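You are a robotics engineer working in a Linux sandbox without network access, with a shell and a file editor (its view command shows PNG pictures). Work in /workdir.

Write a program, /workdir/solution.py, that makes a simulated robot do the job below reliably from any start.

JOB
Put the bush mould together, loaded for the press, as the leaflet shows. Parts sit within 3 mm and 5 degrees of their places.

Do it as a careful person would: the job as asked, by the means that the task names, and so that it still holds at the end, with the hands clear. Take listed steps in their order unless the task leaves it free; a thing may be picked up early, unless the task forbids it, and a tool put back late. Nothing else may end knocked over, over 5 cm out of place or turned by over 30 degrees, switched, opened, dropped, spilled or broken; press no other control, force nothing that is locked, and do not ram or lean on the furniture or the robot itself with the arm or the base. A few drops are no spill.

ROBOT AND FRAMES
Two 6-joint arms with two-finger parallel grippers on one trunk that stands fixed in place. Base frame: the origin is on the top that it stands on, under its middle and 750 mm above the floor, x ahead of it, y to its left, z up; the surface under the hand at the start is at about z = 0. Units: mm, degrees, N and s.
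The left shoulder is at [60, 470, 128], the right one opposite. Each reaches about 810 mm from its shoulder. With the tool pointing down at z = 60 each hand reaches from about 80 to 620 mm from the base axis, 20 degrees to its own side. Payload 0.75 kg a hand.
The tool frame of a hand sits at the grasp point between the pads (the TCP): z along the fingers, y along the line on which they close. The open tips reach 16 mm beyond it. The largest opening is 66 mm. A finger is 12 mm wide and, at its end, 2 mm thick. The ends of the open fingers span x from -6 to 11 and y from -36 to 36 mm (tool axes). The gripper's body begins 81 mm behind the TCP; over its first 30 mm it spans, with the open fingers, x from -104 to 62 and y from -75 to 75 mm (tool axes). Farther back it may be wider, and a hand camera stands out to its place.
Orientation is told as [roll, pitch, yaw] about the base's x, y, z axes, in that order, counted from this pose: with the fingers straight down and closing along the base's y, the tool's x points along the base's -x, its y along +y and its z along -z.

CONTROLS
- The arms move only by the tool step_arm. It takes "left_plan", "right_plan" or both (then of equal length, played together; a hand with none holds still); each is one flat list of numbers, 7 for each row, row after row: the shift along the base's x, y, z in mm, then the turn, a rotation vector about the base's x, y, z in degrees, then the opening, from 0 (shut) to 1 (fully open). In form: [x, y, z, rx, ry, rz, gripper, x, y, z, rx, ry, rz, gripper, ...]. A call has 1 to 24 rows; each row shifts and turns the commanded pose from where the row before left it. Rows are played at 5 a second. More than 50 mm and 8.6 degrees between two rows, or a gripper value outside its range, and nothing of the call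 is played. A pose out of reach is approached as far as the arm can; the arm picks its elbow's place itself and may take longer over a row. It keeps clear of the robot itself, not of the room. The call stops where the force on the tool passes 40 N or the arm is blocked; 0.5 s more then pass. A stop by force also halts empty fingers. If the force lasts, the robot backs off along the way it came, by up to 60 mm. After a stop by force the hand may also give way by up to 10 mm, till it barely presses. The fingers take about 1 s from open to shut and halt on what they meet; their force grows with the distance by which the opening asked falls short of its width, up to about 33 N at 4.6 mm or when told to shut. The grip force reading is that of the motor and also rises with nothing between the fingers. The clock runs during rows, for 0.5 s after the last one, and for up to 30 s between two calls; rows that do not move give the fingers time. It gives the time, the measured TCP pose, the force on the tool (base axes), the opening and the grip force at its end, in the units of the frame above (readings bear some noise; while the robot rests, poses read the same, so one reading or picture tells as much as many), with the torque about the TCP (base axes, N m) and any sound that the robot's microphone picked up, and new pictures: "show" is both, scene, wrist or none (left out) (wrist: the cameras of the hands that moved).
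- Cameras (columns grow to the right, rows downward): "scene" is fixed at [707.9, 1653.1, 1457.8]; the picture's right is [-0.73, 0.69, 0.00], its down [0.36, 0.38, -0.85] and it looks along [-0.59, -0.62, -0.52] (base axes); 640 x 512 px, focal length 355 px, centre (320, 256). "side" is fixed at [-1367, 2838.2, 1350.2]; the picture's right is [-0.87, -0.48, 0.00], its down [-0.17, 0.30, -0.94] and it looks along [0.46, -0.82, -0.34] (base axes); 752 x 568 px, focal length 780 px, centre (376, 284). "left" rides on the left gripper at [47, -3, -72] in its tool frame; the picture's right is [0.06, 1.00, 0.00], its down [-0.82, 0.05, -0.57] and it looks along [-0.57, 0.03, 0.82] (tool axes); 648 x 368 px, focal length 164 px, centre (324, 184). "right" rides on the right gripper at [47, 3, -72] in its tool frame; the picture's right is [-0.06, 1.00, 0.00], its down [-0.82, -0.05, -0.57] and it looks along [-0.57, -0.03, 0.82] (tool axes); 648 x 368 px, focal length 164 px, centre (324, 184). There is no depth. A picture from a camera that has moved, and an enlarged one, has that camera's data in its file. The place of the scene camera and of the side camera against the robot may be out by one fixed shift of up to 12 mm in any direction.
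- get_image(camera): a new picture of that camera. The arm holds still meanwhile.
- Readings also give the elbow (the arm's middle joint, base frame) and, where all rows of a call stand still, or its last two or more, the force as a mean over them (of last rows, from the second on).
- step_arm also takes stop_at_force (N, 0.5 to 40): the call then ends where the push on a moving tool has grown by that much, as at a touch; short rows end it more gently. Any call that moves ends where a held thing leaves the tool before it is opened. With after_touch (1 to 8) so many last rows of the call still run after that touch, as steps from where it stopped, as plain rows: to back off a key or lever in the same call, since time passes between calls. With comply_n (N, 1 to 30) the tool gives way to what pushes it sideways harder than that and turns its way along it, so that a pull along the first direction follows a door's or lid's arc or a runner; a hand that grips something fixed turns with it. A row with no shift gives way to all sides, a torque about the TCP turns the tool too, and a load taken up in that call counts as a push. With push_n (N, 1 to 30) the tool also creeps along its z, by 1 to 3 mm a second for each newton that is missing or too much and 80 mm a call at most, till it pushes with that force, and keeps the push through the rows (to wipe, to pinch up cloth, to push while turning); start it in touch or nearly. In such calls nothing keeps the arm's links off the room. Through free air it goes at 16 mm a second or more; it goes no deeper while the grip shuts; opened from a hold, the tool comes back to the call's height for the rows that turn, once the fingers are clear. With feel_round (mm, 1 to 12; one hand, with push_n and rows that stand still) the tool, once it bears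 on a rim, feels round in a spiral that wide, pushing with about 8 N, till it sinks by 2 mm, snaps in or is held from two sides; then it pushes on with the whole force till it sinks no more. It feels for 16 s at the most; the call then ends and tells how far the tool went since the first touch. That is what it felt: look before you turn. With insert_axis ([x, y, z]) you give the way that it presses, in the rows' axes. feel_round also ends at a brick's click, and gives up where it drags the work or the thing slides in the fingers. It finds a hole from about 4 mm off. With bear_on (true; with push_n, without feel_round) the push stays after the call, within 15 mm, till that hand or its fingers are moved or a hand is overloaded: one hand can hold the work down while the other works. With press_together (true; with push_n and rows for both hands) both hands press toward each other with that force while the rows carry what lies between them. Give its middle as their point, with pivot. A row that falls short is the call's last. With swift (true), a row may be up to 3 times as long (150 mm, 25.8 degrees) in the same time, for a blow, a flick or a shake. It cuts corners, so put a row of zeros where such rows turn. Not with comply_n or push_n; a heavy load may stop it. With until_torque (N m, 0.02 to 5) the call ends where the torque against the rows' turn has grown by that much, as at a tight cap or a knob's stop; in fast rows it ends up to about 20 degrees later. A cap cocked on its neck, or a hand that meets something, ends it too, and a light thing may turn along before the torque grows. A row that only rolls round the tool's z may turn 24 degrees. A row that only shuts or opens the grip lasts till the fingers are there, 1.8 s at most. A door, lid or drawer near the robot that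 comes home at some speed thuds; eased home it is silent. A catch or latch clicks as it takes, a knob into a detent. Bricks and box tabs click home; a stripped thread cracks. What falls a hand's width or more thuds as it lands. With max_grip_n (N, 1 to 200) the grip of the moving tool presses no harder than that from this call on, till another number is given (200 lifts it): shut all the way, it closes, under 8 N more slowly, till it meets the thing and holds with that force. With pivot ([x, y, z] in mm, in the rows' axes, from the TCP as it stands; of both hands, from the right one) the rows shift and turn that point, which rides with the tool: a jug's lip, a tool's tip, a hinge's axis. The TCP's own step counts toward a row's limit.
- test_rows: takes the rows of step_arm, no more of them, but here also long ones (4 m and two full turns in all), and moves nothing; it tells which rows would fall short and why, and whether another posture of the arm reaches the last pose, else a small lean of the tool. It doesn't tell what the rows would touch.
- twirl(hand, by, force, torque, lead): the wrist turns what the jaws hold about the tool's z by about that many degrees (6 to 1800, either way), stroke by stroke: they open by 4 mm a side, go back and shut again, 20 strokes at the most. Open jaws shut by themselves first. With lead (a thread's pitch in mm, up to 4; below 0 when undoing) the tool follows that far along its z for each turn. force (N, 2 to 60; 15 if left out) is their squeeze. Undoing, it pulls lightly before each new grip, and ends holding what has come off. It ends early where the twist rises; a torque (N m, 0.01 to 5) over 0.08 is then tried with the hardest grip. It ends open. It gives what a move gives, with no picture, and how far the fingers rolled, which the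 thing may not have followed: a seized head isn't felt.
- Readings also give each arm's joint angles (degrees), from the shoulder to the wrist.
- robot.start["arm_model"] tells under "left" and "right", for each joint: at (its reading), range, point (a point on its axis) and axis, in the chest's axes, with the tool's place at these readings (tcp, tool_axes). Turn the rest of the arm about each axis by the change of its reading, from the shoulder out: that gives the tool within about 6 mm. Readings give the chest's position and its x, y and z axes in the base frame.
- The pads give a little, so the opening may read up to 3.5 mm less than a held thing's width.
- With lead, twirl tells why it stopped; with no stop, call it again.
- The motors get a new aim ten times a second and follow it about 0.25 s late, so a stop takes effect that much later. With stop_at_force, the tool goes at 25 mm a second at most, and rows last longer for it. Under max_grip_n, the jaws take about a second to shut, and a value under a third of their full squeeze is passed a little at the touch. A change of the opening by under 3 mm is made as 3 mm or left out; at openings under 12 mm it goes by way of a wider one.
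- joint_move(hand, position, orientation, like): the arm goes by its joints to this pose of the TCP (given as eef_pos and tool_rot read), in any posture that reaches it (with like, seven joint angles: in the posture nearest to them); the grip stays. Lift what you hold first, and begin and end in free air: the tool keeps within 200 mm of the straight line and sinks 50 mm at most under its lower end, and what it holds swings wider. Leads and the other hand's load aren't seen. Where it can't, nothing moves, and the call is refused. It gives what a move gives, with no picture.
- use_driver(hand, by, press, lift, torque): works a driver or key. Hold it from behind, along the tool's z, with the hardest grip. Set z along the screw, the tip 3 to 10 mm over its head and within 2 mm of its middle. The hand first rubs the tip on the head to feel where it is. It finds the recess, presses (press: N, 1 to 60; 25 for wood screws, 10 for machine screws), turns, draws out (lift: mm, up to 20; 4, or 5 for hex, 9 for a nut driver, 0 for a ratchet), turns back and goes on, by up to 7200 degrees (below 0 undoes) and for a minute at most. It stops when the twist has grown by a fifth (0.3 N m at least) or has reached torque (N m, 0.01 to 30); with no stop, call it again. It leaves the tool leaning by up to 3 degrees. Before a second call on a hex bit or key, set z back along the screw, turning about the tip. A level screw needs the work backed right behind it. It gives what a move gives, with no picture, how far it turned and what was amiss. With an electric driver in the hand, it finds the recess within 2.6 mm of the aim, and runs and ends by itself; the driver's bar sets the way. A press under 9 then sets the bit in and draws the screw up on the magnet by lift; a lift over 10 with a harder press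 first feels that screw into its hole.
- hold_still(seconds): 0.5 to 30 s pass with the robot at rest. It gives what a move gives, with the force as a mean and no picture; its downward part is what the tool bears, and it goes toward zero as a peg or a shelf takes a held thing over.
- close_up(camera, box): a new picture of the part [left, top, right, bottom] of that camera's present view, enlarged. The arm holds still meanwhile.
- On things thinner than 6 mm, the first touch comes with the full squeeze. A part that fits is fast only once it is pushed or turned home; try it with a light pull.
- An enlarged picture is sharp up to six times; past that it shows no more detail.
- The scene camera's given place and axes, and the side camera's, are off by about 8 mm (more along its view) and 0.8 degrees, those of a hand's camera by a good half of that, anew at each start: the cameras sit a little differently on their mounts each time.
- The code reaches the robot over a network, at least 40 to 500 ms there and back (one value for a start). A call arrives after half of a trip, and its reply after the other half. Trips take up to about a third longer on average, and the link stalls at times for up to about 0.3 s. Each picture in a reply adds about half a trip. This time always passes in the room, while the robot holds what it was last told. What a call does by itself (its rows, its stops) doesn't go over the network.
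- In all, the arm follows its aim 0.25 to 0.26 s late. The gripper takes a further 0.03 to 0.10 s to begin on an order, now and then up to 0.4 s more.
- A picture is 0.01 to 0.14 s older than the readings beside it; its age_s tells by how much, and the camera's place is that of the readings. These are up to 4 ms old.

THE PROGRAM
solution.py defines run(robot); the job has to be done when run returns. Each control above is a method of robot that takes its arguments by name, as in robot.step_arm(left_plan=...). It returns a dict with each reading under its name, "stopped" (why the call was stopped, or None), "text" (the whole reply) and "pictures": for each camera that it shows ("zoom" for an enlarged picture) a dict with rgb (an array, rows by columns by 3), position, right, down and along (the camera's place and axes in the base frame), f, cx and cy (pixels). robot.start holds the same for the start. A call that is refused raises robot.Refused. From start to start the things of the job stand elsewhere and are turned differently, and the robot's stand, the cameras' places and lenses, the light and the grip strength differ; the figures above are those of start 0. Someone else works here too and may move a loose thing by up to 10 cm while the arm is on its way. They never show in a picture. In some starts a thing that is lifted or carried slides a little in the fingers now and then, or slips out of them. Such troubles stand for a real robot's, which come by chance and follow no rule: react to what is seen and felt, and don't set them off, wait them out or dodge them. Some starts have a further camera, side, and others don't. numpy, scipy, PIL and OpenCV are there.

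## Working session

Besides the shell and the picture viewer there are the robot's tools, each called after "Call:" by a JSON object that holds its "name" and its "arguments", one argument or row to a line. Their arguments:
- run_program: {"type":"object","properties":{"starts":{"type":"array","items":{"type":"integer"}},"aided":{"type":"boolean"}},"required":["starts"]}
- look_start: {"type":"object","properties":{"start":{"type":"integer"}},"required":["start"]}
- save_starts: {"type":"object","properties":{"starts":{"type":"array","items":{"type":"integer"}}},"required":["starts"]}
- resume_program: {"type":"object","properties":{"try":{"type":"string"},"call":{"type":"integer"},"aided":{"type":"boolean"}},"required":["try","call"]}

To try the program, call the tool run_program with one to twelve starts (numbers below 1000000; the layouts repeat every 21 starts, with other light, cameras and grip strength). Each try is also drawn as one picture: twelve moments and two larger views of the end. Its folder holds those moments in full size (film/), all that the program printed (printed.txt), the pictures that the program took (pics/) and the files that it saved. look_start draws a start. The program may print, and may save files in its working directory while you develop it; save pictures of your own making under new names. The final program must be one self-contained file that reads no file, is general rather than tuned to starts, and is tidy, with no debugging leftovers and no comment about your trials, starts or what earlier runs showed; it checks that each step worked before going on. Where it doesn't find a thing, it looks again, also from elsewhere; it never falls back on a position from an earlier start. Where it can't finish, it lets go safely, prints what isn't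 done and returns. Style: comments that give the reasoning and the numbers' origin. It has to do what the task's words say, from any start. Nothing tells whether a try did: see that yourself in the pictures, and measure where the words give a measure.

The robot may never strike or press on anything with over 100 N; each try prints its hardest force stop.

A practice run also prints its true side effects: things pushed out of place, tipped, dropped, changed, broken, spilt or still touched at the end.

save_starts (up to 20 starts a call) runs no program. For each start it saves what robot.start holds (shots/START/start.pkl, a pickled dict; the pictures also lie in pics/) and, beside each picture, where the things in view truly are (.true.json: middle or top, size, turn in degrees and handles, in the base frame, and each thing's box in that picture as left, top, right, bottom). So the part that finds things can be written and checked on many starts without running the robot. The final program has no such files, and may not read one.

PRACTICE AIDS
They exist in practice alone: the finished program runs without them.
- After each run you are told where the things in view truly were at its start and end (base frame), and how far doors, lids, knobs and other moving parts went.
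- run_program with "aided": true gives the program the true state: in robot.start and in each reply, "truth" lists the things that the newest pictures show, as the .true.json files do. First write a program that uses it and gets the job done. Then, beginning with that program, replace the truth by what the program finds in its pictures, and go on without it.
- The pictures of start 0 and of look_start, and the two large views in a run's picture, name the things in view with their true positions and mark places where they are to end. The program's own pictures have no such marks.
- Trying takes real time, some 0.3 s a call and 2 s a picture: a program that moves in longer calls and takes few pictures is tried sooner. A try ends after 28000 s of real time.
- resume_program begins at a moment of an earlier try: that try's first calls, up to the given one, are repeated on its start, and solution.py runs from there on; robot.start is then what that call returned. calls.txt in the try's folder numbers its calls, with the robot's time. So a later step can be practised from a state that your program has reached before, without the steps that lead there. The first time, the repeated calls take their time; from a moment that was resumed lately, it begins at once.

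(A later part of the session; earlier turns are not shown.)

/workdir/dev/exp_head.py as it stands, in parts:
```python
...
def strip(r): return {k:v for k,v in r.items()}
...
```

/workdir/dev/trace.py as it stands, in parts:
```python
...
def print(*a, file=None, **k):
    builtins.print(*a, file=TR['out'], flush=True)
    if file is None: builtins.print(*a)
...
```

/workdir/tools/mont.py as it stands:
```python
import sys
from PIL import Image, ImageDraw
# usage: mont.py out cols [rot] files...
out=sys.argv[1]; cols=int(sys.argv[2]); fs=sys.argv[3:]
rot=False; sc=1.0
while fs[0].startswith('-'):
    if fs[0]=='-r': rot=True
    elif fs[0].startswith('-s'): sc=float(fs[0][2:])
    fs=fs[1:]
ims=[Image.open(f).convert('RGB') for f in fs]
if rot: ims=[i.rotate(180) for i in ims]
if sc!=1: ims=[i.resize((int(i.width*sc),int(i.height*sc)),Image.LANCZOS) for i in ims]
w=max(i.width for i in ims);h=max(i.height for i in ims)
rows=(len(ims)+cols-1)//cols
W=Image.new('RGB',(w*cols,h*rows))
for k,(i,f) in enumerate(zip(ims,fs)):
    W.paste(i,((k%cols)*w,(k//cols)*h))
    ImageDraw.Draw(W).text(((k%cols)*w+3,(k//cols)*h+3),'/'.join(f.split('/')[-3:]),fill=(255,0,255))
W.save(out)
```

Call:
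{"name": "run_program", "arguments": {
  "starts": [20,105,106,107,108,109,110,111,112,113,114,115],
  "aided": false
}}

```text
start 20: the program ran to its end; ended at 1158 s after 588 calls; force stops 0; side effects: none; picture: runs/028_start20/film.png
truly, at the start (base frame, mm): mould base middle [310.0, -57.0, 12.0], turned -90.0 degrees; guide pin middle [415.0, 74.0, 50.0], turned -90.0 degrees; guide pin middle [415.0, -134.0, 50.0], turned -90.0 degrees; core pin middle [299.0, 103.0, 20.0], turned -149.0 degrees; inner tube middle [411.0, 176.0, 12.0], turned -157.0 degrees; outer shell middle [193.0, -126.0, 12.0], turned -41.0 degrees; core pin middle [342.0, 123.0, 20.0], turned -57.0 degrees; inner tube middle [94.0, 212.0, 12.0], turned 40.0 degrees; outer shell middle [245.0, 184.0, 12.0], turned -14.0 degrees; core pin middle [437.0, -194.0, 20.0], turned 142.0 degrees; inner tube middle [412.0, 234.0, 12.0], turned -90.0 degrees; outer shell middle [302.0, 257.0, 12.0], turned -179.0 degrees; cavity plate middle [154.0, -278.0, 12.0], turned 2.0 degrees; pot plate middle [355.0, -304.0, 10.0], turned -86.0 degrees; rubber charge middle [157.0, -26.0, 6.0], turned 145.0 degrees; rubber charge middle [397.0, 345.0, 6.0], turned -106.0 degrees
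truly, at the end (base frame, mm): mould base middle [310.0, -57.0, 12.0], turned -90.0 degrees; guide pin middle [309.0, 29.0, 51.0], turned -106.0 degrees; guide pin middle [310.0, -143.0, 51.0], turned -95.0 degrees; core pin middle [310.0, -10.0, 27.0], turned -12.0 degrees; inner tube middle [310.0, -104.0, 36.0], turned 147.0 degrees; outer shell middle [310.0, -104.0, 36.0], turned -39.0 degrees; core pin middle [310.0, -104.0, 27.0], turned -72.0 degrees; outer shell middle [308.0, -10.0, 36.0], turned -40.0 degrees; inner tube middle [309.0, -10.0, 36.0], turned -149.0 degrees; outer shell middle [309.0, -57.0, 36.0], turned 159.0 degrees; cavity plate middle [309.0, -57.0, 36.0], turned 90.0 degrees; pot plate middle [309.0, -57.0, 58.0], turned -90.0 degrees; rubber charge middle [309.0, -86.0, 58.0], turned 91.0 degrees; rubber charge middle [310.0, -28.0, 58.0], turned -89.0 degrees; plunger plate middle [309.0, -58.0, 75.0], turned 90.0 degrees; set button middle [235.0, 357.0, 6.0], turned -40.0 degrees
Trying again: the right arm was stopped: stopped in row 5 (right hand): the held thing left the tool; the commanded pose is now the measured one.
Trying again: the fingers stand 0.0 mm apart, so they don't hold the outer shell.
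The mould is together and loaded.

start 105: the program ran to its end; ended at 1011 s after 521 calls; force stops 0; side effects: none; picture: runs/028_start105/film.png
truly, at the start (base frame, mm): mould base middle [268.0, -50.0, 12.0], turned -80.0 degrees; guide pin middle [410.0, 88.0, 50.0], turned -94.0 degrees; guide pin middle [396.0, -119.0, 50.0], turned -94.0 degrees; core pin middle [470.0, -133.0, 20.0], turned -92.0 degrees; inner tube middle [340.0, 299.0, 12.0], turned -71.0 degrees; outer shell middle [485.0, 271.0, 12.0], turned -179.0 degrees; core pin middle [460.0, -8.0, 20.0], turned 69.0 degrees; inner tube middle [297.0, 267.0, 12.0], turned -11.0 degrees; outer shell middle [276.0, 205.0, 12.0], turned 104.0 degrees; inner tube middle [245.0, 309.0, 12.0], turned 106.0 degrees; outer shell middle [151.0, 333.0, 12.0], turned 77.0 degrees; cavity plate middle [136.0, -80.0, 12.0], turned -77.0 degrees; pot plate middle [337.0, -285.0, 10.0], turned -90.0 degrees; rubber charge middle [354.0, 251.0, 6.0], turned 177.0 degrees; rubber charge middle [366.0, 162.0, 6.0], turned -98.0 degrees; plunger plate middle [439.0, -367.0, 11.0], turned 101.0 degrees
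truly, at the end (base frame, mm): mould base middle [268.0, -50.0, 12.0], turned -80.0 degrees; guide pin middle [252.0, 35.0, 51.0], turned -109.0 degrees; guide pin middle [283.0, -134.0, 51.0], turned -87.0 degrees; inner tube middle [259.0, -3.0, 36.0], turned -94.0 degrees; outer shell middle [268.0, -50.0, 36.0], turned 145.0 degrees; core pin middle [259.0, -4.0, 27.0], turned 123.0 degrees; inner tube middle [268.0, -50.0, 36.0], turned -49.0 degrees; outer shell middle [276.0, -96.0, 36.0], turned 83.0 degrees; inner tube middle [276.0, -96.0, 36.0], turned 70.0 degrees; outer shell middle [259.0, -4.0, 36.0], turned 14.0 degrees; cavity plate middle [268.0, -50.0, 36.0], turned -80.0 degrees; pot plate middle [267.0, -50.0, 58.0], turned -80.0 degrees; rubber charge middle [272.0, -77.0, 58.0], turned 100.0 degrees; rubber charge middle [263.0, -21.0, 58.0], turned -80.0 degrees; plunger plate middle [267.0, -50.0, 75.0], turned 100.0 degrees; set button middle [235.0, 357.0, 6.0], turned -40.0 degrees
The mould is together and loaded.

start 106: the program ran to its end; ended at 1047 s after 524 calls; force stops 0; side effects: none; picture: runs/028_start106/film.png
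truly, at the start (base frame, mm): mould base middle [290.0, -30.0, 12.0], turned -90.0 degrees; guide pin middle [415.0, 74.0, 50.0], turned -90.0 degrees; guide pin middle [415.0, -134.0, 50.0], turned -90.0 degrees; core pin middle [149.0, 221.0, 20.0], turned 40.0 degrees; inner tube middle [392.0, 156.0, 12.0], turned -160.0 degrees; outer shell middle [333.0, 135.0, 12.0], turned 89.0 degrees; core pin middle [259.0, 166.0, 20.0], turned 63.0 degrees; inner tube middle [209.0, 244.0, 12.0], turned 16.0 degrees; outer shell middle [375.0, 248.0, 12.0], turned 104.0 degrees; core pin middle [363.0, -17.0, 20.0], turned -93.0 degrees; inner tube middle [157.0, 131.0, 12.0], turned -51.0 degrees; outer shell middle [440.0, 340.0, 12.0], turned -17.0 degrees; cavity plate middle [90.0, -205.0, 12.0], turned 119.0 degrees; pot plate middle [341.0, -302.0, 10.0], turned -99.0 degrees; rubber charge middle [126.0, 22.0, 6.0], turned 176.0 degrees; rubber charge middle [459.0, 226.0, 6.0], turned -43.0 degrees
truly, at the end (base frame, mm): mould base middle [290.0, -30.0, 12.0], turned -90.0 degrees; guide pin middle [289.0, 56.0, 51.0], turned -103.0 degrees; guide pin middle [290.0, -116.0, 51.0], turned -73.0 degrees; core pin middle [290.0, -30.0, 27.0], turned 34.0 degrees; inner tube middle [290.0, -30.0, 36.0], turned -114.0 degrees; outer shell middle [290.0, 17.0, 36.0], turned 76.0 degrees; core pin middle [290.0, 17.0, 27.0], turned -148.0 degrees; inner tube middle [290.0, 17.0, 36.0], turned -15.0 degrees; outer shell middle [290.0, -30.0, 36.0], turned 85.0 degrees; core pin middle [290.0, -77.0, 27.0], turned 163.0 degrees; inner tube middle [290.0, -77.0, 36.0], turned -66.0 degrees; outer shell middle [291.0, -77.0, 36.0], turned -80.0 degrees; cavity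 plate middle [290.0, -30.0, 36.0], turned 90.0 degrees; pot plate middle [289.0, -30.0, 58.0], turned -90.0 degrees; rubber charge middle [289.0, -60.0, 58.0], turned -90.0 degrees; rubber charge middle [289.0, -2.0, 58.0], turned -89.0 degrees
Trying again: the pot plate isn't where it was.
The mould is together and loaded.

start 107: the program ran to its end; ended at 1224 s after 571 calls; force stops 0; side effects: none; picture: runs/028_start107/film.png
truly, at the start (base frame, mm): mould base middle [297.0, -41.0, 12.0], turned -95.0 degrees; guide pin middle [440.0, 102.0, 50.0], turned -91.0 degrees; guide pin middle [436.0, -106.0, 50.0], turned -91.0 degrees; core pin middle [243.0, 169.0, 20.0], turned 121.0 degrees; inner tube middle [165.0, 200.0, 12.0], turned 11.0 degrees; outer shell middle [150.0, -29.0, 12.0], turned 110.0 degrees; core pin middle [218.0, -17.0, 20.0], turned 61.0 degrees; inner tube middle [172.0, 315.0, 12.0], turned 89.0 degrees; outer shell middle [59.0, 184.0, 12.0], turned -143.0 degrees; core pin middle [424.0, -160.0, 20.0], turned 92.0 degrees; inner tube middle [207.0, 81.0, 12.0], turned 15.0 degrees; outer shell middle [439.0, 193.0, 12.0], turned 89.0 degrees; cavity plate middle [171.0, -194.0, 12.0], turned -79.0 degrees; pot plate middle [327.0, -310.0, 10.0], turned -113.0 degrees; rubber charge middle [506.0, 193.0, 6.0], turned -140.0 degrees; rubber charge middle [303.0, 176.0, 6.0], turned -97.0 degrees
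truly, at the end (base frame, mm): mould base middle [297.0, -41.0, 12.0], turned -95.0 degrees; guide pin middle [305.0, 45.0, 51.0], turned -108.0 degrees; guide pin middle [290.0, -127.0, 51.0], turned -78.0 degrees; core pin middle [301.0, 6.0, 27.0], turned -89.0 degrees; inner tube middle [297.0, -41.0, 36.0], turned 70.0 degrees; outer shell middle [294.0, -88.0, 36.0], turned 114.0 degrees; core pin middle [293.0, -88.0, 27.0], turned -106.0 degrees; inner tube middle [302.0, 6.0, 36.0], turned 55.0 degrees; outer shell middle [297.0, -41.0, 36.0], turned -17.0 degrees; core pin middle [297.0, -41.0, 27.0], turned 102.0 degrees; inner tube middle [293.0, -87.0, 36.0], turned -143.0 degrees; outer shell middle [302.0, 5.0, 36.0], turned 19.0 degrees; cavity plate middle [297.0, -41.0, 36.0], turned -95.0 degrees; pot plate middle [297.0, -41.0, 58.0], turned -95.0 degrees; rubber charge middle [301.0, -12.0, 58.0], turned 85.0 degrees; rubber charge middle [295.0, -69.0, 58.0], turned -95.0 degrees
Trying again: the outer shell isn't where it was.
The outer shell came to rest 23 mm above its place; aiming again.
The mould is together and loaded.

start 108: the program ran to its end; ended at 899 s after 509 calls; force stops 0; side effects: none; picture: runs/028_start108/film.png
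truly, at the start (base frame, mm): mould base middle [307.0, -39.0, 12.0], turned -80.0 degrees; guide pin middle [415.0, 74.0, 50.0], turned -90.0 degrees; guide pin middle [415.0, -134.0, 50.0], turned -90.0 degrees; core pin middle [278.0, 242.0, 20.0], turned -14.0 degrees; inner tube middle [395.0, 128.0, 12.0], turned 54.0 degrees; outer shell middle [324.0, 161.0, 12.0], turned 5.0 degrees; core pin middle [280.0, 150.0, 20.0], turned -66.0 degrees; inner tube middle [389.0, 200.0, 12.0], turned 102.0 degrees; outer shell middle [141.0, 4.0, 12.0], turned -147.0 degrees; core pin middle [80.0, -8.0, 20.0], turned -7.0 degrees; inner tube middle [470.0, 18.0, 12.0], turned 174.0 degrees; outer shell middle [193.0, 147.0, 12.0], turned 12.0 degrees; cavity plate middle [130.0, -224.0, 12.0], turned -175.0 degrees; pot plate middle [338.0, -404.0, 10.0], turned 88.0 degrees; rubber charge middle [347.0, 287.0, 6.0], turned 108.0 degrees; rubber charge middle [185.0, 77.0, 6.0], turned 50.0 degrees
truly, at the end (base frame, mm): mould base middle [307.0, -39.0, 12.0], turned -80.0 degrees; guide pin middle [292.0, 45.0, 51.0], turned -106.0 degrees; guide pin middle [323.0, -124.0, 51.0], turned -86.0 degrees; core pin middle [307.0, -39.0, 27.0], turned -31.0 degrees; inner tube middle [315.0, -85.0, 36.0], turned 46.0 degrees; outer shell middle [299.0, 7.0, 36.0], turned -36.0 degrees; core pin middle [315.0, -86.0, 27.0], turned -114.0 degrees; outer shell middle [316.0, -86.0, 36.0], turned -133.0 degrees; inner tube middle [299.0, 7.0, 36.0], turned -102.0 degrees; outer shell middle [307.0, -39.0, 36.0], turned 110.0 degrees; cavity plate middle [307.0, -40.0, 36.0], turned -80.0 degrees; pot plate middle [307.0, -40.0, 58.0], turned 101.0 degrees; rubber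 charge middle [302.0, -12.0, 58.0], turned 100.0 degrees; rubber charge middle [312.0, -67.0, 58.0], turned 101.0 degrees; plunger plate middle [307.0, -41.0, 75.0], turned 101.0 degrees; set button middle [235.0, 357.0, 6.0], turned -40.0 degrees
The mould is together and loaded.

start 109: the program ran to its end; ended at 919 s after 493 calls; force stops 0; side effects: none; picture: runs/028_start109/film.png
truly, at the start (base frame, mm): mould base middle [242.0, 5.0, 12.0], turned -84.0 degrees; guide pin middle [406.0, 111.0, 50.0], turned -92.0 degrees; guide pin middle [397.0, -97.0, 50.0], turned -92.0 degrees; core pin middle [237.0, 155.0, 20.0], turned -12.0 degrees; inner tube middle [162.0, 257.0, 12.0], turned -78.0 degrees; outer shell middle [11.0, 126.0, 12.0], turned -148.0 degrees; core pin middle [311.0, 209.0, 20.0], turned 98.0 degrees; inner tube middle [81.0, 18.0, 12.0], turned -87.0 degrees; outer shell middle [346.0, 357.0, 12.0], turned 122.0 degrees; core pin middle [154.0, -14.0, 20.0], turned 13.0 degrees; inner tube middle [265.0, 228.0, 12.0], turned -139.0 degrees; outer shell middle [374.0, 188.0, 12.0], turned 175.0 degrees; cavity plate middle [74.0, -236.0, 12.0], turned -44.0 degrees; pot plate middle [253.0, -283.0, 10.0], turned -90.0 degrees; rubber charge middle [101.0, 145.0, 6.0], turned -116.0 degrees; rubber charge middle [461.0, 262.0, 6.0], turned 96.0 degrees
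truly, at the end (base frame, mm): mould base middle [242.0, 5.0, 12.0], turned -84.0 degrees; guide pin middle [233.0, 91.0, 51.0], turned -117.0 degrees; guide pin middle [251.0, -81.0, 51.0], turned -74.0 degrees; core pin middle [247.0, -42.0, 27.0], turned -35.0 degrees; inner tube middle [242.0, 5.0, 36.0], turned -88.0 degrees; outer shell middle [237.0, 52.0, 36.0], turned -171.0 degrees; core pin middle [238.0, 52.0, 27.0], turned -119.0 degrees; outer shell middle [242.0, 5.0, 36.0], turned 77.0 degrees; core pin middle [242.0, 5.0, 27.0], turned 6.0 degrees; inner tube middle [248.0, -41.0, 36.0], turned 180.0 degrees; outer shell middle [247.0, -42.0, 36.0], turned 133.0 degrees; cavity plate middle [242.0, 5.0, 36.0], turned -84.0 degrees; pot plate middle [242.0, 4.0, 58.0], turned -84.0 degrees; rubber charge middle [245.0, -22.0, 58.0], turned -84.0 degrees; rubber charge middle [238.0, 34.0, 58.0], turned -84.0 degrees; plunger plate middle [242.0, 5.0, 75.0], turned 97.0 degrees
The mould is together and loaded.

start 110: the program ran to its end; ended at 1044 s after 519 calls; force stops 0; side effects: none; picture: runs/028_start110/film.png
truly, at the start (base frame, mm): mould base middle [253.0, 15.0, 12.0], turned -80.0 degrees; guide pin middle [401.0, 129.0, 50.0], turned -98.0 degrees; guide pin middle [374.0, -78.0, 50.0], turned -98.0 degrees; core pin middle [138.0, 38.0, 20.0], turned -85.0 degrees; inner tube middle [247.0, 179.0, 12.0], turned -112.0 degrees; outer shell middle [92.0, 253.0, 12.0], turned -21.0 degrees; core pin middle [316.0, 209.0, 20.0], turned 167.0 degrees; inner tube middle [294.0, 354.0, 12.0], turned 122.0 degrees; outer shell middle [402.0, 247.0, 12.0], turned -98.0 degrees; core pin middle [513.0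, -276.0, 20.0], turned -139.0 degrees; inner tube middle [272.0, 223.0, 12.0], turned -98.0 degrees; outer shell middle [259.0, 285.0, 12.0], turned 79.0 degrees; cavity plate middle [98.0, -190.0, 12.0], turned -107.0 degrees; pot plate middle [239.0, -270.0, 10.0], turned -70.0 degrees; rubber charge middle [37.0, 320.0, 6.0], turned 173.0 degrees; rubber charge middle [90.0, 163.0, 6.0], turned 103.0 degrees
truly, at the end (base frame, mm): mould base middle [253.0, 15.0, 12.0], turned -80.0 degrees; guide pin middle [239.0, 100.0, 51.0], turned -123.0 degrees; guide pin middle [267.0, -70.0, 51.0], turned -93.0 degrees; core pin middle [253.0, 15.0, 27.0], turned -92.0 degrees; inner tube middle [245.0, 61.0, 36.0], turned -129.0 degrees; outer shell middle [253.0, 15.0, 36.0], turned -19.0 degrees; core pin middle [261.0, -31.0, 27.0], turned 119.0 degrees; inner tube middle [253.0, 16.0, 36.0], turned 71.0 degrees; outer shell middle [245.0, 62.0, 36.0], turned -137.0 degrees; core pin middle [245.0, 62.0, 27.0], turned -69.0 degrees; inner tube middle [261.0, -31.0, 36.0], turned -138.0 degrees; outer shell middle [261.0, -31.0, 36.0], turned 38.0 degrees; cavity plate middle [253.0, 16.0, 36.0], turned -81.0 degrees; pot plate middle [254.0, 15.0, 58.0], turned -81.0 degrees; rubber charge middle [249.0, 44.0, 58.0], turned 99.0 degrees; rubber charge middle [258.0, -12.0, 58.0], turned 100.0 degrees
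The mould is together and loaded.

start 111: the program ran to its end; ended at 880 s after 516 calls; force stops 0; side effects: none; picture: runs/028_start111/film.png
truly, at the start (base frame, mm): mould base middle [301.0, -14.0, 12.0], turned -95.0 degrees; guide pin middle [441.0, 96.0, 50.0], turned -84.0 degrees; guide pin middle [461.0, -111.0, 50.0], turned -84.0 degrees; core pin middle [337.0, -165.0, 20.0], turned 148.0 degrees; inner tube middle [169.0, -20.0, 12.0], turned -11.0 degrees; outer shell middle [569.0, 230.0, 12.0], turned 18.0 degrees; core pin middle [224.0, 179.0, 20.0], turned 43.0 degrees; inner tube middle [349.0, 215.0, 12.0], turned 17.0 degrees; outer shell middle [425.0, 199.0, 12.0], turned 121.0 degrees; core pin middle [167.0, -60.0, 20.0], turned 121.0 degrees; inner tube middle [351.0, 287.0, 12.0], turned 37.0 degrees; outer shell middle [86.0, 148.0, 12.0], turned 71.0 degrees; cavity plate middle [172.0, -240.0, 12.0], turned 149.0 degrees; pot plate middle [331.0, -304.0, 10.0], turned -94.0 degrees; rubber charge middle [109.0, 30.0, 6.0], turned 118.0 degrees; rubber charge middle [294.0, 180.0, 6.0], turned -103.0 degrees
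truly, at the end (base frame, mm): mould base middle [301.0, -14.0, 12.0], turned -95.0 degrees; guide pin middle [308.0, 72.0, 51.0], turned -102.0 degrees; guide pin middle [294.0, -100.0, 51.0], turned -67.0 degrees; core pin middle [305.0, 33.0, 27.0], turned -174.0 degrees; inner tube middle [297.0, -61.0, 36.0], turned -1.0 degrees; outer shell middle [305.0, 33.0, 36.0], turned -49.0 degrees; core pin middle [297.0, -61.0, 27.0], turned -6.0 degrees; inner tube middle [305.0, 33.0, 36.0], turned -50.0 degrees; outer shell middle [301.0, -13.0, 36.0], turned 100.0 degrees; core pin middle [301.0, -14.0, 27.0], turned 97.0 degrees; inner tube middle [301.0, -14.0, 36.0], turned 0.0 degrees; outer shell middle [297.0, -60.0, 36.0], turned 66.0 degrees; cavity plate middle [301.0, -14.0, 36.0], turned 85.0 degrees; pot plate middle [301.0, -14.0, 58.0], turned -95.0 degrees; rubber charge middle [303.0, 13.0, 58.0], turned 86.0 degrees; rubber charge middle [298.0, -43.0, 58.0], turned -95.0 degrees
The rubber charge came to rest 13 mm above its place; aiming again.
The mould is together and loaded.

start 112: the program ran to its end; ended at 1000 s after 558 calls; force stops 0; side effects: none; picture: runs/028_start112/film.png
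truly, at the start (base frame, mm): mould base middle [300.0, 21.0, 12.0], turned -92.0 degrees; guide pin middle [401.0, 90.0, 50.0], turned -86.0 degrees; guide pin middle [415.0, -118.0, 50.0], turned -86.0 degrees; core pin middle [470.0, -78.0, 20.0], turned 100.0 degrees; inner tube middle [336.0, 172.0, 12.0], turned 128.0 degrees; outer shell middle [154.0, -38.0, 12.0], turned -180.0 degrees; core pin middle [581.0, -304.0, 20.0], turned 165.0 degrees; inner tube middle [426.0, 140.0, 12.0], turned 152.0 degrees; outer shell middle [193.0, 55.0, 12.0], turned -102.0 degrees; core pin middle [247.0, -125.0, 20.0], turned 105.0 degrees; inner tube middle [189.0, 144.0, 12.0], turned 111.0 degrees; outer shell middle [303.0, 244.0, 12.0], turned 76.0 degrees; cavity plate middle [65.0, -144.0, 12.0], turned -20.0 degrees; pot plate middle [310.0, -289.0, 10.0], turned -82.0 degrees; rubber charge middle [192.0, 217.0, 6.0], turned -174.0 degrees; rubber charge middle [419.0, 310.0, 6.0], turned -150.0 degrees
truly, at the end (base frame, mm): mould base middle [300.0, 21.0, 12.0], turned -92.0 degrees; guide pin middle [304.0, 107.0, 51.0], turned -88.0 degrees; guide pin middle [296.0, -65.0, 51.0], turned -77.0 degrees; inner tube middle [300.0, 21.0, 36.0], turned 158.0 degrees; outer shell middle [298.0, -26.0, 36.0], turned -166.0 degrees; core pin middle [302.0, 68.0, 27.0], turned -171.0 degrees; inner tube middle [303.0, 68.0, 36.0], turned 149.0 degrees; outer shell middle [300.0, 21.0, 36.0], turned -99.0 degrees; core pin middle [300.0, 21.0, 27.0], turned 119.0 degrees; inner tube middle [298.0, -26.0, 36.0], turned 95.0 degrees; outer shell middle [302.0, 68.0, 36.0], turned 25.0 degrees; cavity plate middle [300.0, 21.0, 36.0], turned -92.0 degrees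; pot plate middle [300.0, 21.0, 58.0], turned -92.0 degrees; rubber charge middle [301.0, 50.0, 58.0], turned 87.0 degrees; rubber charge middle [298.0, -7.0, 58.0], turned 88.0 degrees; plunger plate middle [299.0, 20.0, 75.0], turned -92.0 degrees
Trying again: the inner tube isn't where it was.
The mould is together and loaded.

start 113: the program ran to its end; ended at 929 s after 515 calls; force stops 0; side effects: none; picture: runs/028_start113/film.png
truly, at the start (base frame, mm): mould base middle [297.0, -31.0, 12.0], turned -90.0 degrees; guide pin middle [451.0, 74.0, 50.0], turned -96.0 degrees; guide pin middle [429.0, -133.0, 50.0], turned -96.0 degrees; core pin middle [377.0, -129.0, 20.0], turned 142.0 degrees; inner tube middle [221.0, 106.0, 12.0], turned -82.0 degrees; outer shell middle [444.0, 147.0, 12.0], turned -70.0 degrees; core pin middle [192.0, -21.0, 20.0], turned -118.0 degrees; inner tube middle [105.0, 168.0, 12.0], turned 46.0 degrees; outer shell middle [372.0, 177.0, 12.0], turned 4.0 degrees; core pin middle [112.0, -41.0, 20.0], turned 146.0 degrees; inner tube middle [191.0, 286.0, 12.0], turned -14.0 degrees; outer shell middle [125.0, 340.0, 12.0], turned -68.0 degrees; cavity plate middle [119.0, -243.0, 12.0], turned -11.0 degrees; pot plate middle [294.0, -304.0, 10.0], turned -91.0 degrees; rubber charge middle [542.0, 269.0, 6.0], turned 98.0 degrees; rubber charge middle [146.0, 37.0, 6.0], turned -64.0 degrees
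truly, at the end (base frame, mm): mould base middle [297.0, -31.0, 12.0], turned -90.0 degrees; guide pin middle [297.0, 55.0, 51.0], turned -114.0 degrees; guide pin middle [297.0, -117.0, 51.0], turned -75.0 degrees; core pin middle [297.0, -30.0, 27.0], turned 159.0 degrees; inner tube middle [297.0, -30.0, 36.0], turned -18.0 degrees; outer shell middle [297.0, -77.0, 36.0], turned -118.0 degrees; core pin middle [297.0, -77.0, 27.0], turned -101.0 degrees; inner tube middle [297.0, -77.0, 36.0], turned 30.0 degrees; outer shell middle [297.0, -30.0, 36.0], turned 76.0 degrees; core pin middle [297.0, 16.0, 27.0], turned -52.0 degrees; inner tube middle [297.0, 16.0, 36.0], turned -60.0 degrees; outer shell middle [297.0, 17.0, 36.0], turned 97.0 degrees; cavity plate middle [297.0, -30.0, 36.0], turned 90.0 degrees; pot plate middle [297.0, -31.0, 58.0], turned -90.0 degrees; rubber charge middle [297.0, -4.0, 58.0], turned 90.0 degrees; rubber charge middle [298.0, -63.0, 58.0], turned -90.0 degrees
The mould is together and loaded.

start 114: the program ran to its end; ended at 987 s after 488 calls; force stops 0; side effects: none; picture: runs/028_start114/film.png
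truly, at the start (base frame, mm): mould base middle [230.0, -73.0, 12.0], turned -82.0 degrees; guide pin middle [348.0, 32.0, 50.0], turned -87.0 degrees; guide pin middle [360.0, -175.0, 50.0], turned -87.0 degrees; core pin middle [315.0, 244.0, 20.0], turned 143.0 degrees; inner tube middle [413.0, -79.0, 12.0], turned -169.0 degrees; outer shell middle [134.0, 40.0, 12.0], turned 82.0 degrees; outer shell middle [409.0, 263.0, 12.0], turned 7.0 degrees; inner tube middle [86.0, -6.0, 12.0], turned -37.0 degrees; outer shell middle [216.0, 185.0, 12.0], turned -112.0 degrees; cavity plate middle [69.0, -206.0, 12.0], turned -76.0 degrees; pot plate middle [287.0, -335.0, 10.0], turned -90.0 degrees; rubber charge middle [346.0, 113.0, 6.0], turned -36.0 degrees; rubber charge middle [400.0, 192.0, 6.0], turned -70.0 degrees; plunger plate middle [380.0, -366.0, 11.0], turned -100.0 degrees; pin block middle [354.0, -72.0, 10.0], turned -87.0 degrees; leaflet middle [552.0, -100.0, 133.0], turned -92.0 degrees
truly, at the end (base frame, mm): mould base middle [230.0, -73.0, 12.0], turned -82.0 degrees; guide pin middle [219.0, 12.0, 51.0], turned -95.0 degrees; guide pin middle [241.0, -159.0, 51.0], turned -71.0 degrees; core pin middle [236.0, -120.0, 27.0], turned 76.0 degrees; inner tube middle [236.0, -119.0, 36.0], turned 124.0 degrees; outer shell middle [236.0, -120.0, 36.0], turned 52.0 degrees; core pin middle [230.0, -73.0, 27.0], turned 72.0 degrees; inner tube middle [230.0, -73.0, 36.0], turned -33.0 degrees; outer shell middle [224.0, -26.0, 36.0], turned -49.0 degrees; core pin middle [224.0, -27.0, 27.0], turned 153.0 degrees; inner tube middle [223.0, -27.0, 36.0], turned -73.0 degrees; outer shell middle [230.0, -73.0, 36.0], turned -113.0 degrees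; cavity plate middle [230.0, -73.0, 36.0], turned -82.0 degrees; pot plate middle [231.0, -73.0, 58.0], turned -82.0 degrees; rubber charge middle [234.0, -102.0, 58.0], turned -82.0 degrees; rubber charge middle [227.0, -45.0, 58.0], turned -82.0 degrees
The mould is together and loaded.

start 115: the program ran to its end; ended at 1032 s after 535 calls; force stops 0; side effects: none; picture: runs/028_start115/film.png
truly, at the start (base frame, mm): mould base middle [253.0, 23.0, 12.0], turned -102.0 degrees; guide pin middle [412.0, 86.0, 50.0], turned -92.0 degrees; guide pin middle [406.0, -121.0, 50.0], turned -92.0 degrees; core pin middle [463.0, 272.0, 20.0], turned -66.0 degrees; inner tube middle [380.0, 196.0, 12.0], turned -156.0 degrees; outer shell middle [94.0, 101.0, 12.0], turned -31.0 degrees; core pin middle [397.0, -179.0, 20.0], turned -55.0 degrees; inner tube middle [303.0, 399.0, 12.0], turned -144.0 degrees; outer shell middle [120.0, 31.0, 12.0], turned 11.0 degrees; core pin middle [62.0, -37.0, 20.0], turned -179.0 degrees; inner tube middle [207.0, 345.0, 12.0], turned 160.0 degrees; outer shell middle [307.0, 219.0, 12.0], turned 22.0 degrees; cavity plate middle [199.0, -228.0, 12.0], turned -99.0 degrees; pot plate middle [39.0, -187.0, 10.0], turned 115.0 degrees; rubber charge middle [60.0, 186.0, 6.0], turned 157.0 degrees; rubber charge middle [228.0, 195.0, 6.0], turned -70.0 degrees
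truly, at the end (base frame, mm): mould base middle [253.0, 23.0, 12.0], turned -102.0 degrees; guide pin middle [270.0, 107.0, 51.0], turned -90.0 degrees; guide pin middle [235.0, -62.0, 51.0], turned -83.0 degrees; core pin middle [253.0, 23.0, 27.0], turned -46.0 degrees; inner tube middle [253.0, 23.0, 36.0], turned 172.0 degrees; outer shell middle [262.0, 69.0, 36.0], turned -54.0 degrees; inner tube middle [263.0, 68.0, 36.0], turned 128.0 degrees; outer shell middle [243.0, -24.0, 36.0], turned -5.0 degrees; inner tube middle [244.0, -23.0, 36.0], turned 102.0 degrees; outer shell middle [253.0, 23.0, 36.0], turned -1.0 degrees; cavity plate middle [252.0, 23.0, 36.0], turned -102.0 degrees; pot plate middle [252.0, 22.0, 58.0], turned 78.0 degrees; rubber charge middle [247.0, -5.0, 58.0], turned 78.0 degrees; rubber charge middle [258.0, 51.0, 58.0], turned -102.0 degrees; plunger plate middle [252.0, 22.0, 75.0], turned 78.0 degrees; set button middle [251.0, 407.0, 6.0], turned -80.0 degrees
Trying again: the outer shell isn't where it was.
The mould is together and loaded.
```

```bash
cd /workdir; ls runs/028_start113 runs/028_start113/film; ls runs/028_start113/pics | tail -12; cat runs/028_start113/printed.txt; tail -45 runs/028_start113/calls.txt | cut -c1-200
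```

```text
runs/028_start113:
calls.txt
film
film.png
pics
printed.txt
solution.py

runs/028_start113/film:
00_0s.png
01_26s.png
02_69s.png
03_99s.png
04_171s.png
05_216s.png
06_304s.png
07_375s.png
08_523s.png
09_650s.png
10_850s.png
11_929s.png
511_zoom.json
511_zoom.png
521_zoom.json
521_zoom.png
532_zoom.json
532_zoom.png
536_zoom.json
536_zoom.png
548_right.json
548_right.png
562_zoom.json
562_zoom.png
The mould is together and loaded.
471 845.1 s step_arm
472 846.8 s step_arm
473 847.0 s close_up
474 849.9 s step_arm
475 851.2 s step_arm
476 852.5 s step_arm
477 853.7 s step_arm
478 855.0 s step_arm
479 856.3 s step_arm
480 857.6 s step_arm
481 859.3 s step_arm
482 864.9 s step_arm
483 865.0 s close_up
484 871.3 s step_arm
485 873.6 s step_arm
486 878.7 s step_arm
487 878.9 s close_up
488 880.9 s step_arm
489 882.1 s step_arm
490 883.4 s step_arm
491 884.7 s step_arm
492 885.9 s step_arm
493 887.2 s step_arm
494 888.6 s step_arm
495 890.1 s step_arm
496 896.0 s step_arm
497 897.4 s step_arm
498 897.6 s get_image
499 900.9 s step_arm
500 902.7 s step_arm
501 904.0 s step_arm
502 905.3 s step_arm
503 906.6 s step_arm
504 907.9 s step_arm
505 909.1 s step_arm
506 910.5 s step_arm
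507 911.7 s step_arm
508 912.8 s step_arm
509 914.3 s step_arm
510 915.9 s step_arm
511 920.7 s step_arm
512 920.8 s close_up
513 925.2 s step_arm
514 926.9 s step_arm
515 928.5 s step_arm
```

```bash
cd /workdir; cat > tools/off.py <<'E'
# offsets from the true end positions, typed in as: start bx by yaw | pot | charges | plunger
import sys,numpy as np
for line in sys.stdin:
    if not line.strip(): continue
    f=line.split();s=f[0];v=np.array(f[1:],float);b=v[:2];a=np.radians(v[2]);R=np.array([[np.cos(a),np.sin(a)],[-np.sin(a),np.cos(a)]])
    P=(v[3:].reshape(-1,2)-b)@R.T;o=[]
    for n,p in zip(('pot','ch','ch','plun'),P):
        e=p-(np.sign(p[0])*28.5*(n=='ch'),0);o.append('%s (%4.1f,%4.1f)=%.1f'%(n,*e,np.hypot(*e)))
    print(s.rjust(4),*o)
E
python3 tools/off.py <<'E'
20 310 -57 -90 309 -57 309 -86 310 -28 309 -58
105 268 -50 -80 267 -50 272 -77 263 -21 267 -50
106 290 -30 -90 289 -30 289 -60 289 -2
107 297 -41 -95 297 -41 301 -12 295 -69
108 307 -39 -80 307 -40 302 -12 312 -67 307 -41
109 242 5 -84 242 4 245 -22 238 34 242 5
110 253 15 -80 254 15 249 44 258 -12
111 301 -14 -95 301 -14 303 13 298 -43
112 300 21 -92 300 21 301 50 298 -7 299 20
113 297 -31 -90 297 -31 297 -4 298 -63
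114 230 -73 -82 231 -73 234 -102 227 -45
115 253 23 -102 252 22 247 -5 258 51 252 22
E
```

```text
  20 pot (-0.0,-1.0)=1.0 ch ( 0.5,-1.0)=1.1 ch (-0.5, 0.0)=0.5 plun ( 1.0,-1.0)=1.4
 105 pot (-0.2,-1.0)=1.0 ch (-1.2,-0.7)=1.4 ch (-0.9, 0.1)=0.9 plun (-0.2,-1.0)=1.0
 106 pot (-0.0,-1.0)=1.0 ch ( 1.5,-1.0)=1.8 ch ( 0.5,-1.0)=1.1
 107 pot ( 0.0, 0.0)=0.0 ch (-0.7, 1.5)=1.6 ch (-0.4, 0.4)=0.6
 108 pot ( 1.0,-0.2)=1.0 ch ( 1.0,-0.2)=1.1 ch (-0.1, 0.1)=0.1 plun ( 2.0,-0.3)=2.0
 109 pot ( 1.0,-0.1)=1.0 ch (-1.3, 0.2)=1.3 ch (-0.8,-0.9)=1.2 plun ( 0.0, 0.0)=0.0
 110 pot ( 0.2, 1.0)=1.0 ch (-0.8, 1.1)=1.3 ch (-1.0, 0.2)=1.1
 111 pot ( 0.0, 0.0)=0.0 ch ( 1.4,-0.4)=1.5 ch ( 0.7,-0.5)=0.8
 112 pot ( 0.0, 0.0)=0.0 ch (-0.5,-0.0)=0.5 ch (-0.4,-1.0)=1.1 plun ( 1.0,-1.0)=1.4
 113 pot ( 0.0, 0.0)=0.0 ch ( 1.5, 0.0)=1.5 ch ( 3.5, 1.0)=3.6
 114 pot ( 0.1, 1.0)=1.0 ch ( 0.8,-0.1)=0.8 ch ( 0.4, 0.9)=1.0
 115 pot ( 1.2,-0.8)=1.4 ch ( 0.1,-0.0)=0.1 ch ( 0.1,-0.9)=0.9 plun ( 1.2,-0.8)=1.4
```

View /workdir/runs/028_start113/film.png

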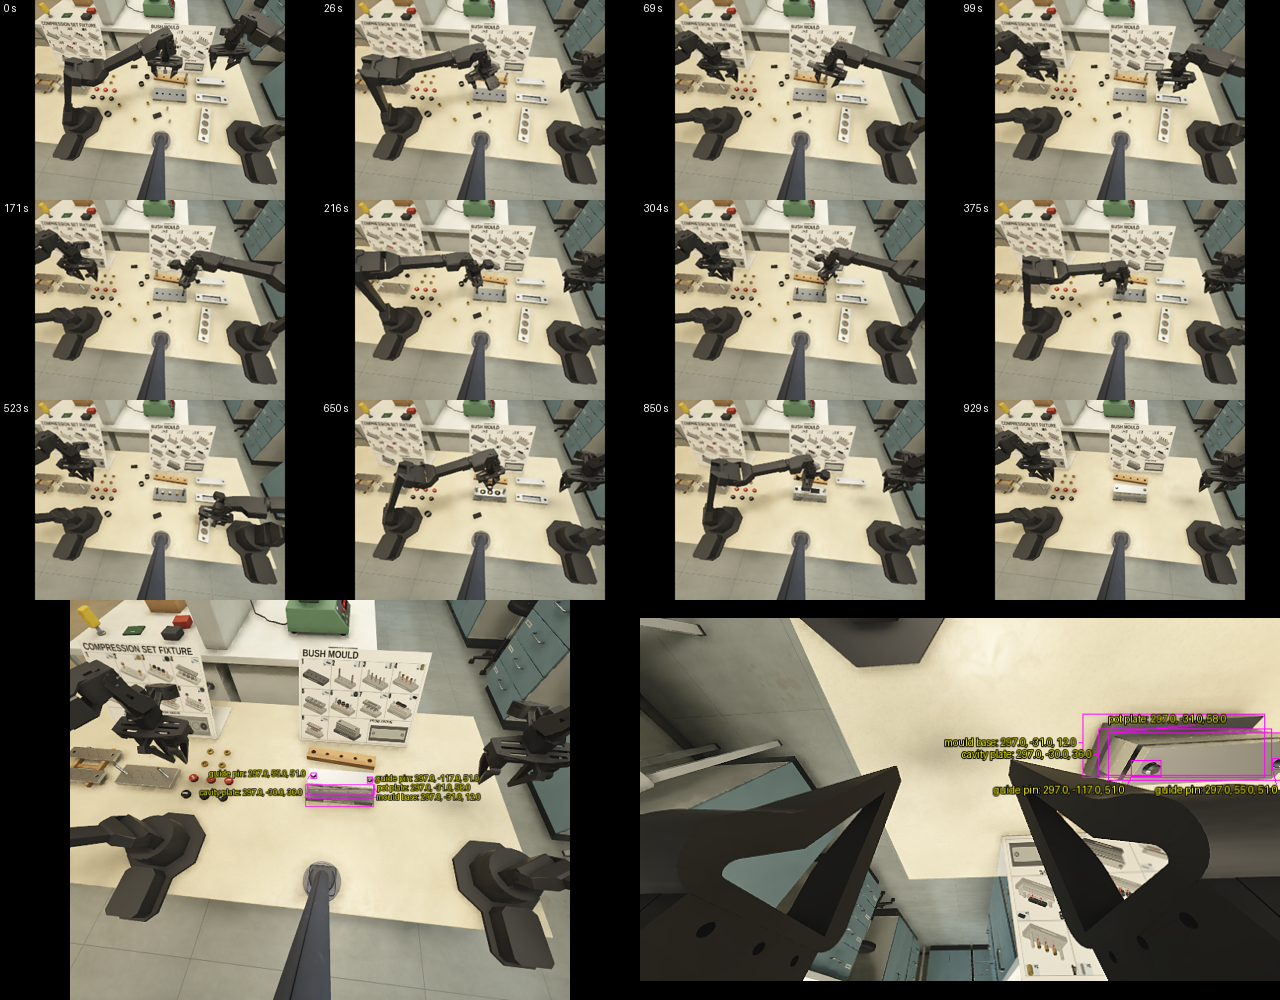

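```bash
cd /workdir; grep -n -E "close_up|get_image" runs/028_start113/calls.txt | tail -14; ls runs/028_start113/pics/*.png | tail -14; python3 tools/mont.py /tmp/v.png 2 $(ls runs/028_start113/pics/*.png | tail -10 | head -8); cat runs/028_start113/pics/521_zoom.json
```

```text
392:392 698.8 s close_up
406:406 722.9 s close_up
409:409 732.4 s close_up
419:419 749.5 s get_image
440:440 781.3 s close_up
442:442 787.4 s close_up
453:453 806.2 s close_up
460:460 819.8 s close_up
463:463 829.4 s close_up
473:473 847.0 s close_up
483:483 865.0 s close_up
487:487 878.9 s close_up
498:498 897.6 s get_image
512:512 920.8 s close_up
runs/028_start113/pics/437_zoom.png
runs/028_start113/pics/452_zoom.png
runs/028_start113/pics/455_zoom.png
runs/028_start113/pics/465_right.png
runs/028_start113/pics/487_zoom.png
runs/028_start113/pics/489_zoom.png
runs/028_start113/pics/501_zoom.png
runs/028_start113/pics/508_zoom.png
runs/028_start113/pics/511_zoom.png
runs/028_start113/pics/521_zoom.png
runs/028_start113/pics/532_zoom.png
runs/028_start113/pics/536_zoom.png
runs/028_start113/pics/548_right.png
runs/028_start113/pics/562_zoom.png
{"position": [300.2, 38.0, 178.2], "right": [0.9984, 0.0335, -0.0442], "down": [0.0533, -0.8029, 0.5937], "along": [-0.0155, -0.5951, -0.8035], "f": 366.9, "cx": 315.0, "cy": 316.4, "age_s": 0.015}
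```

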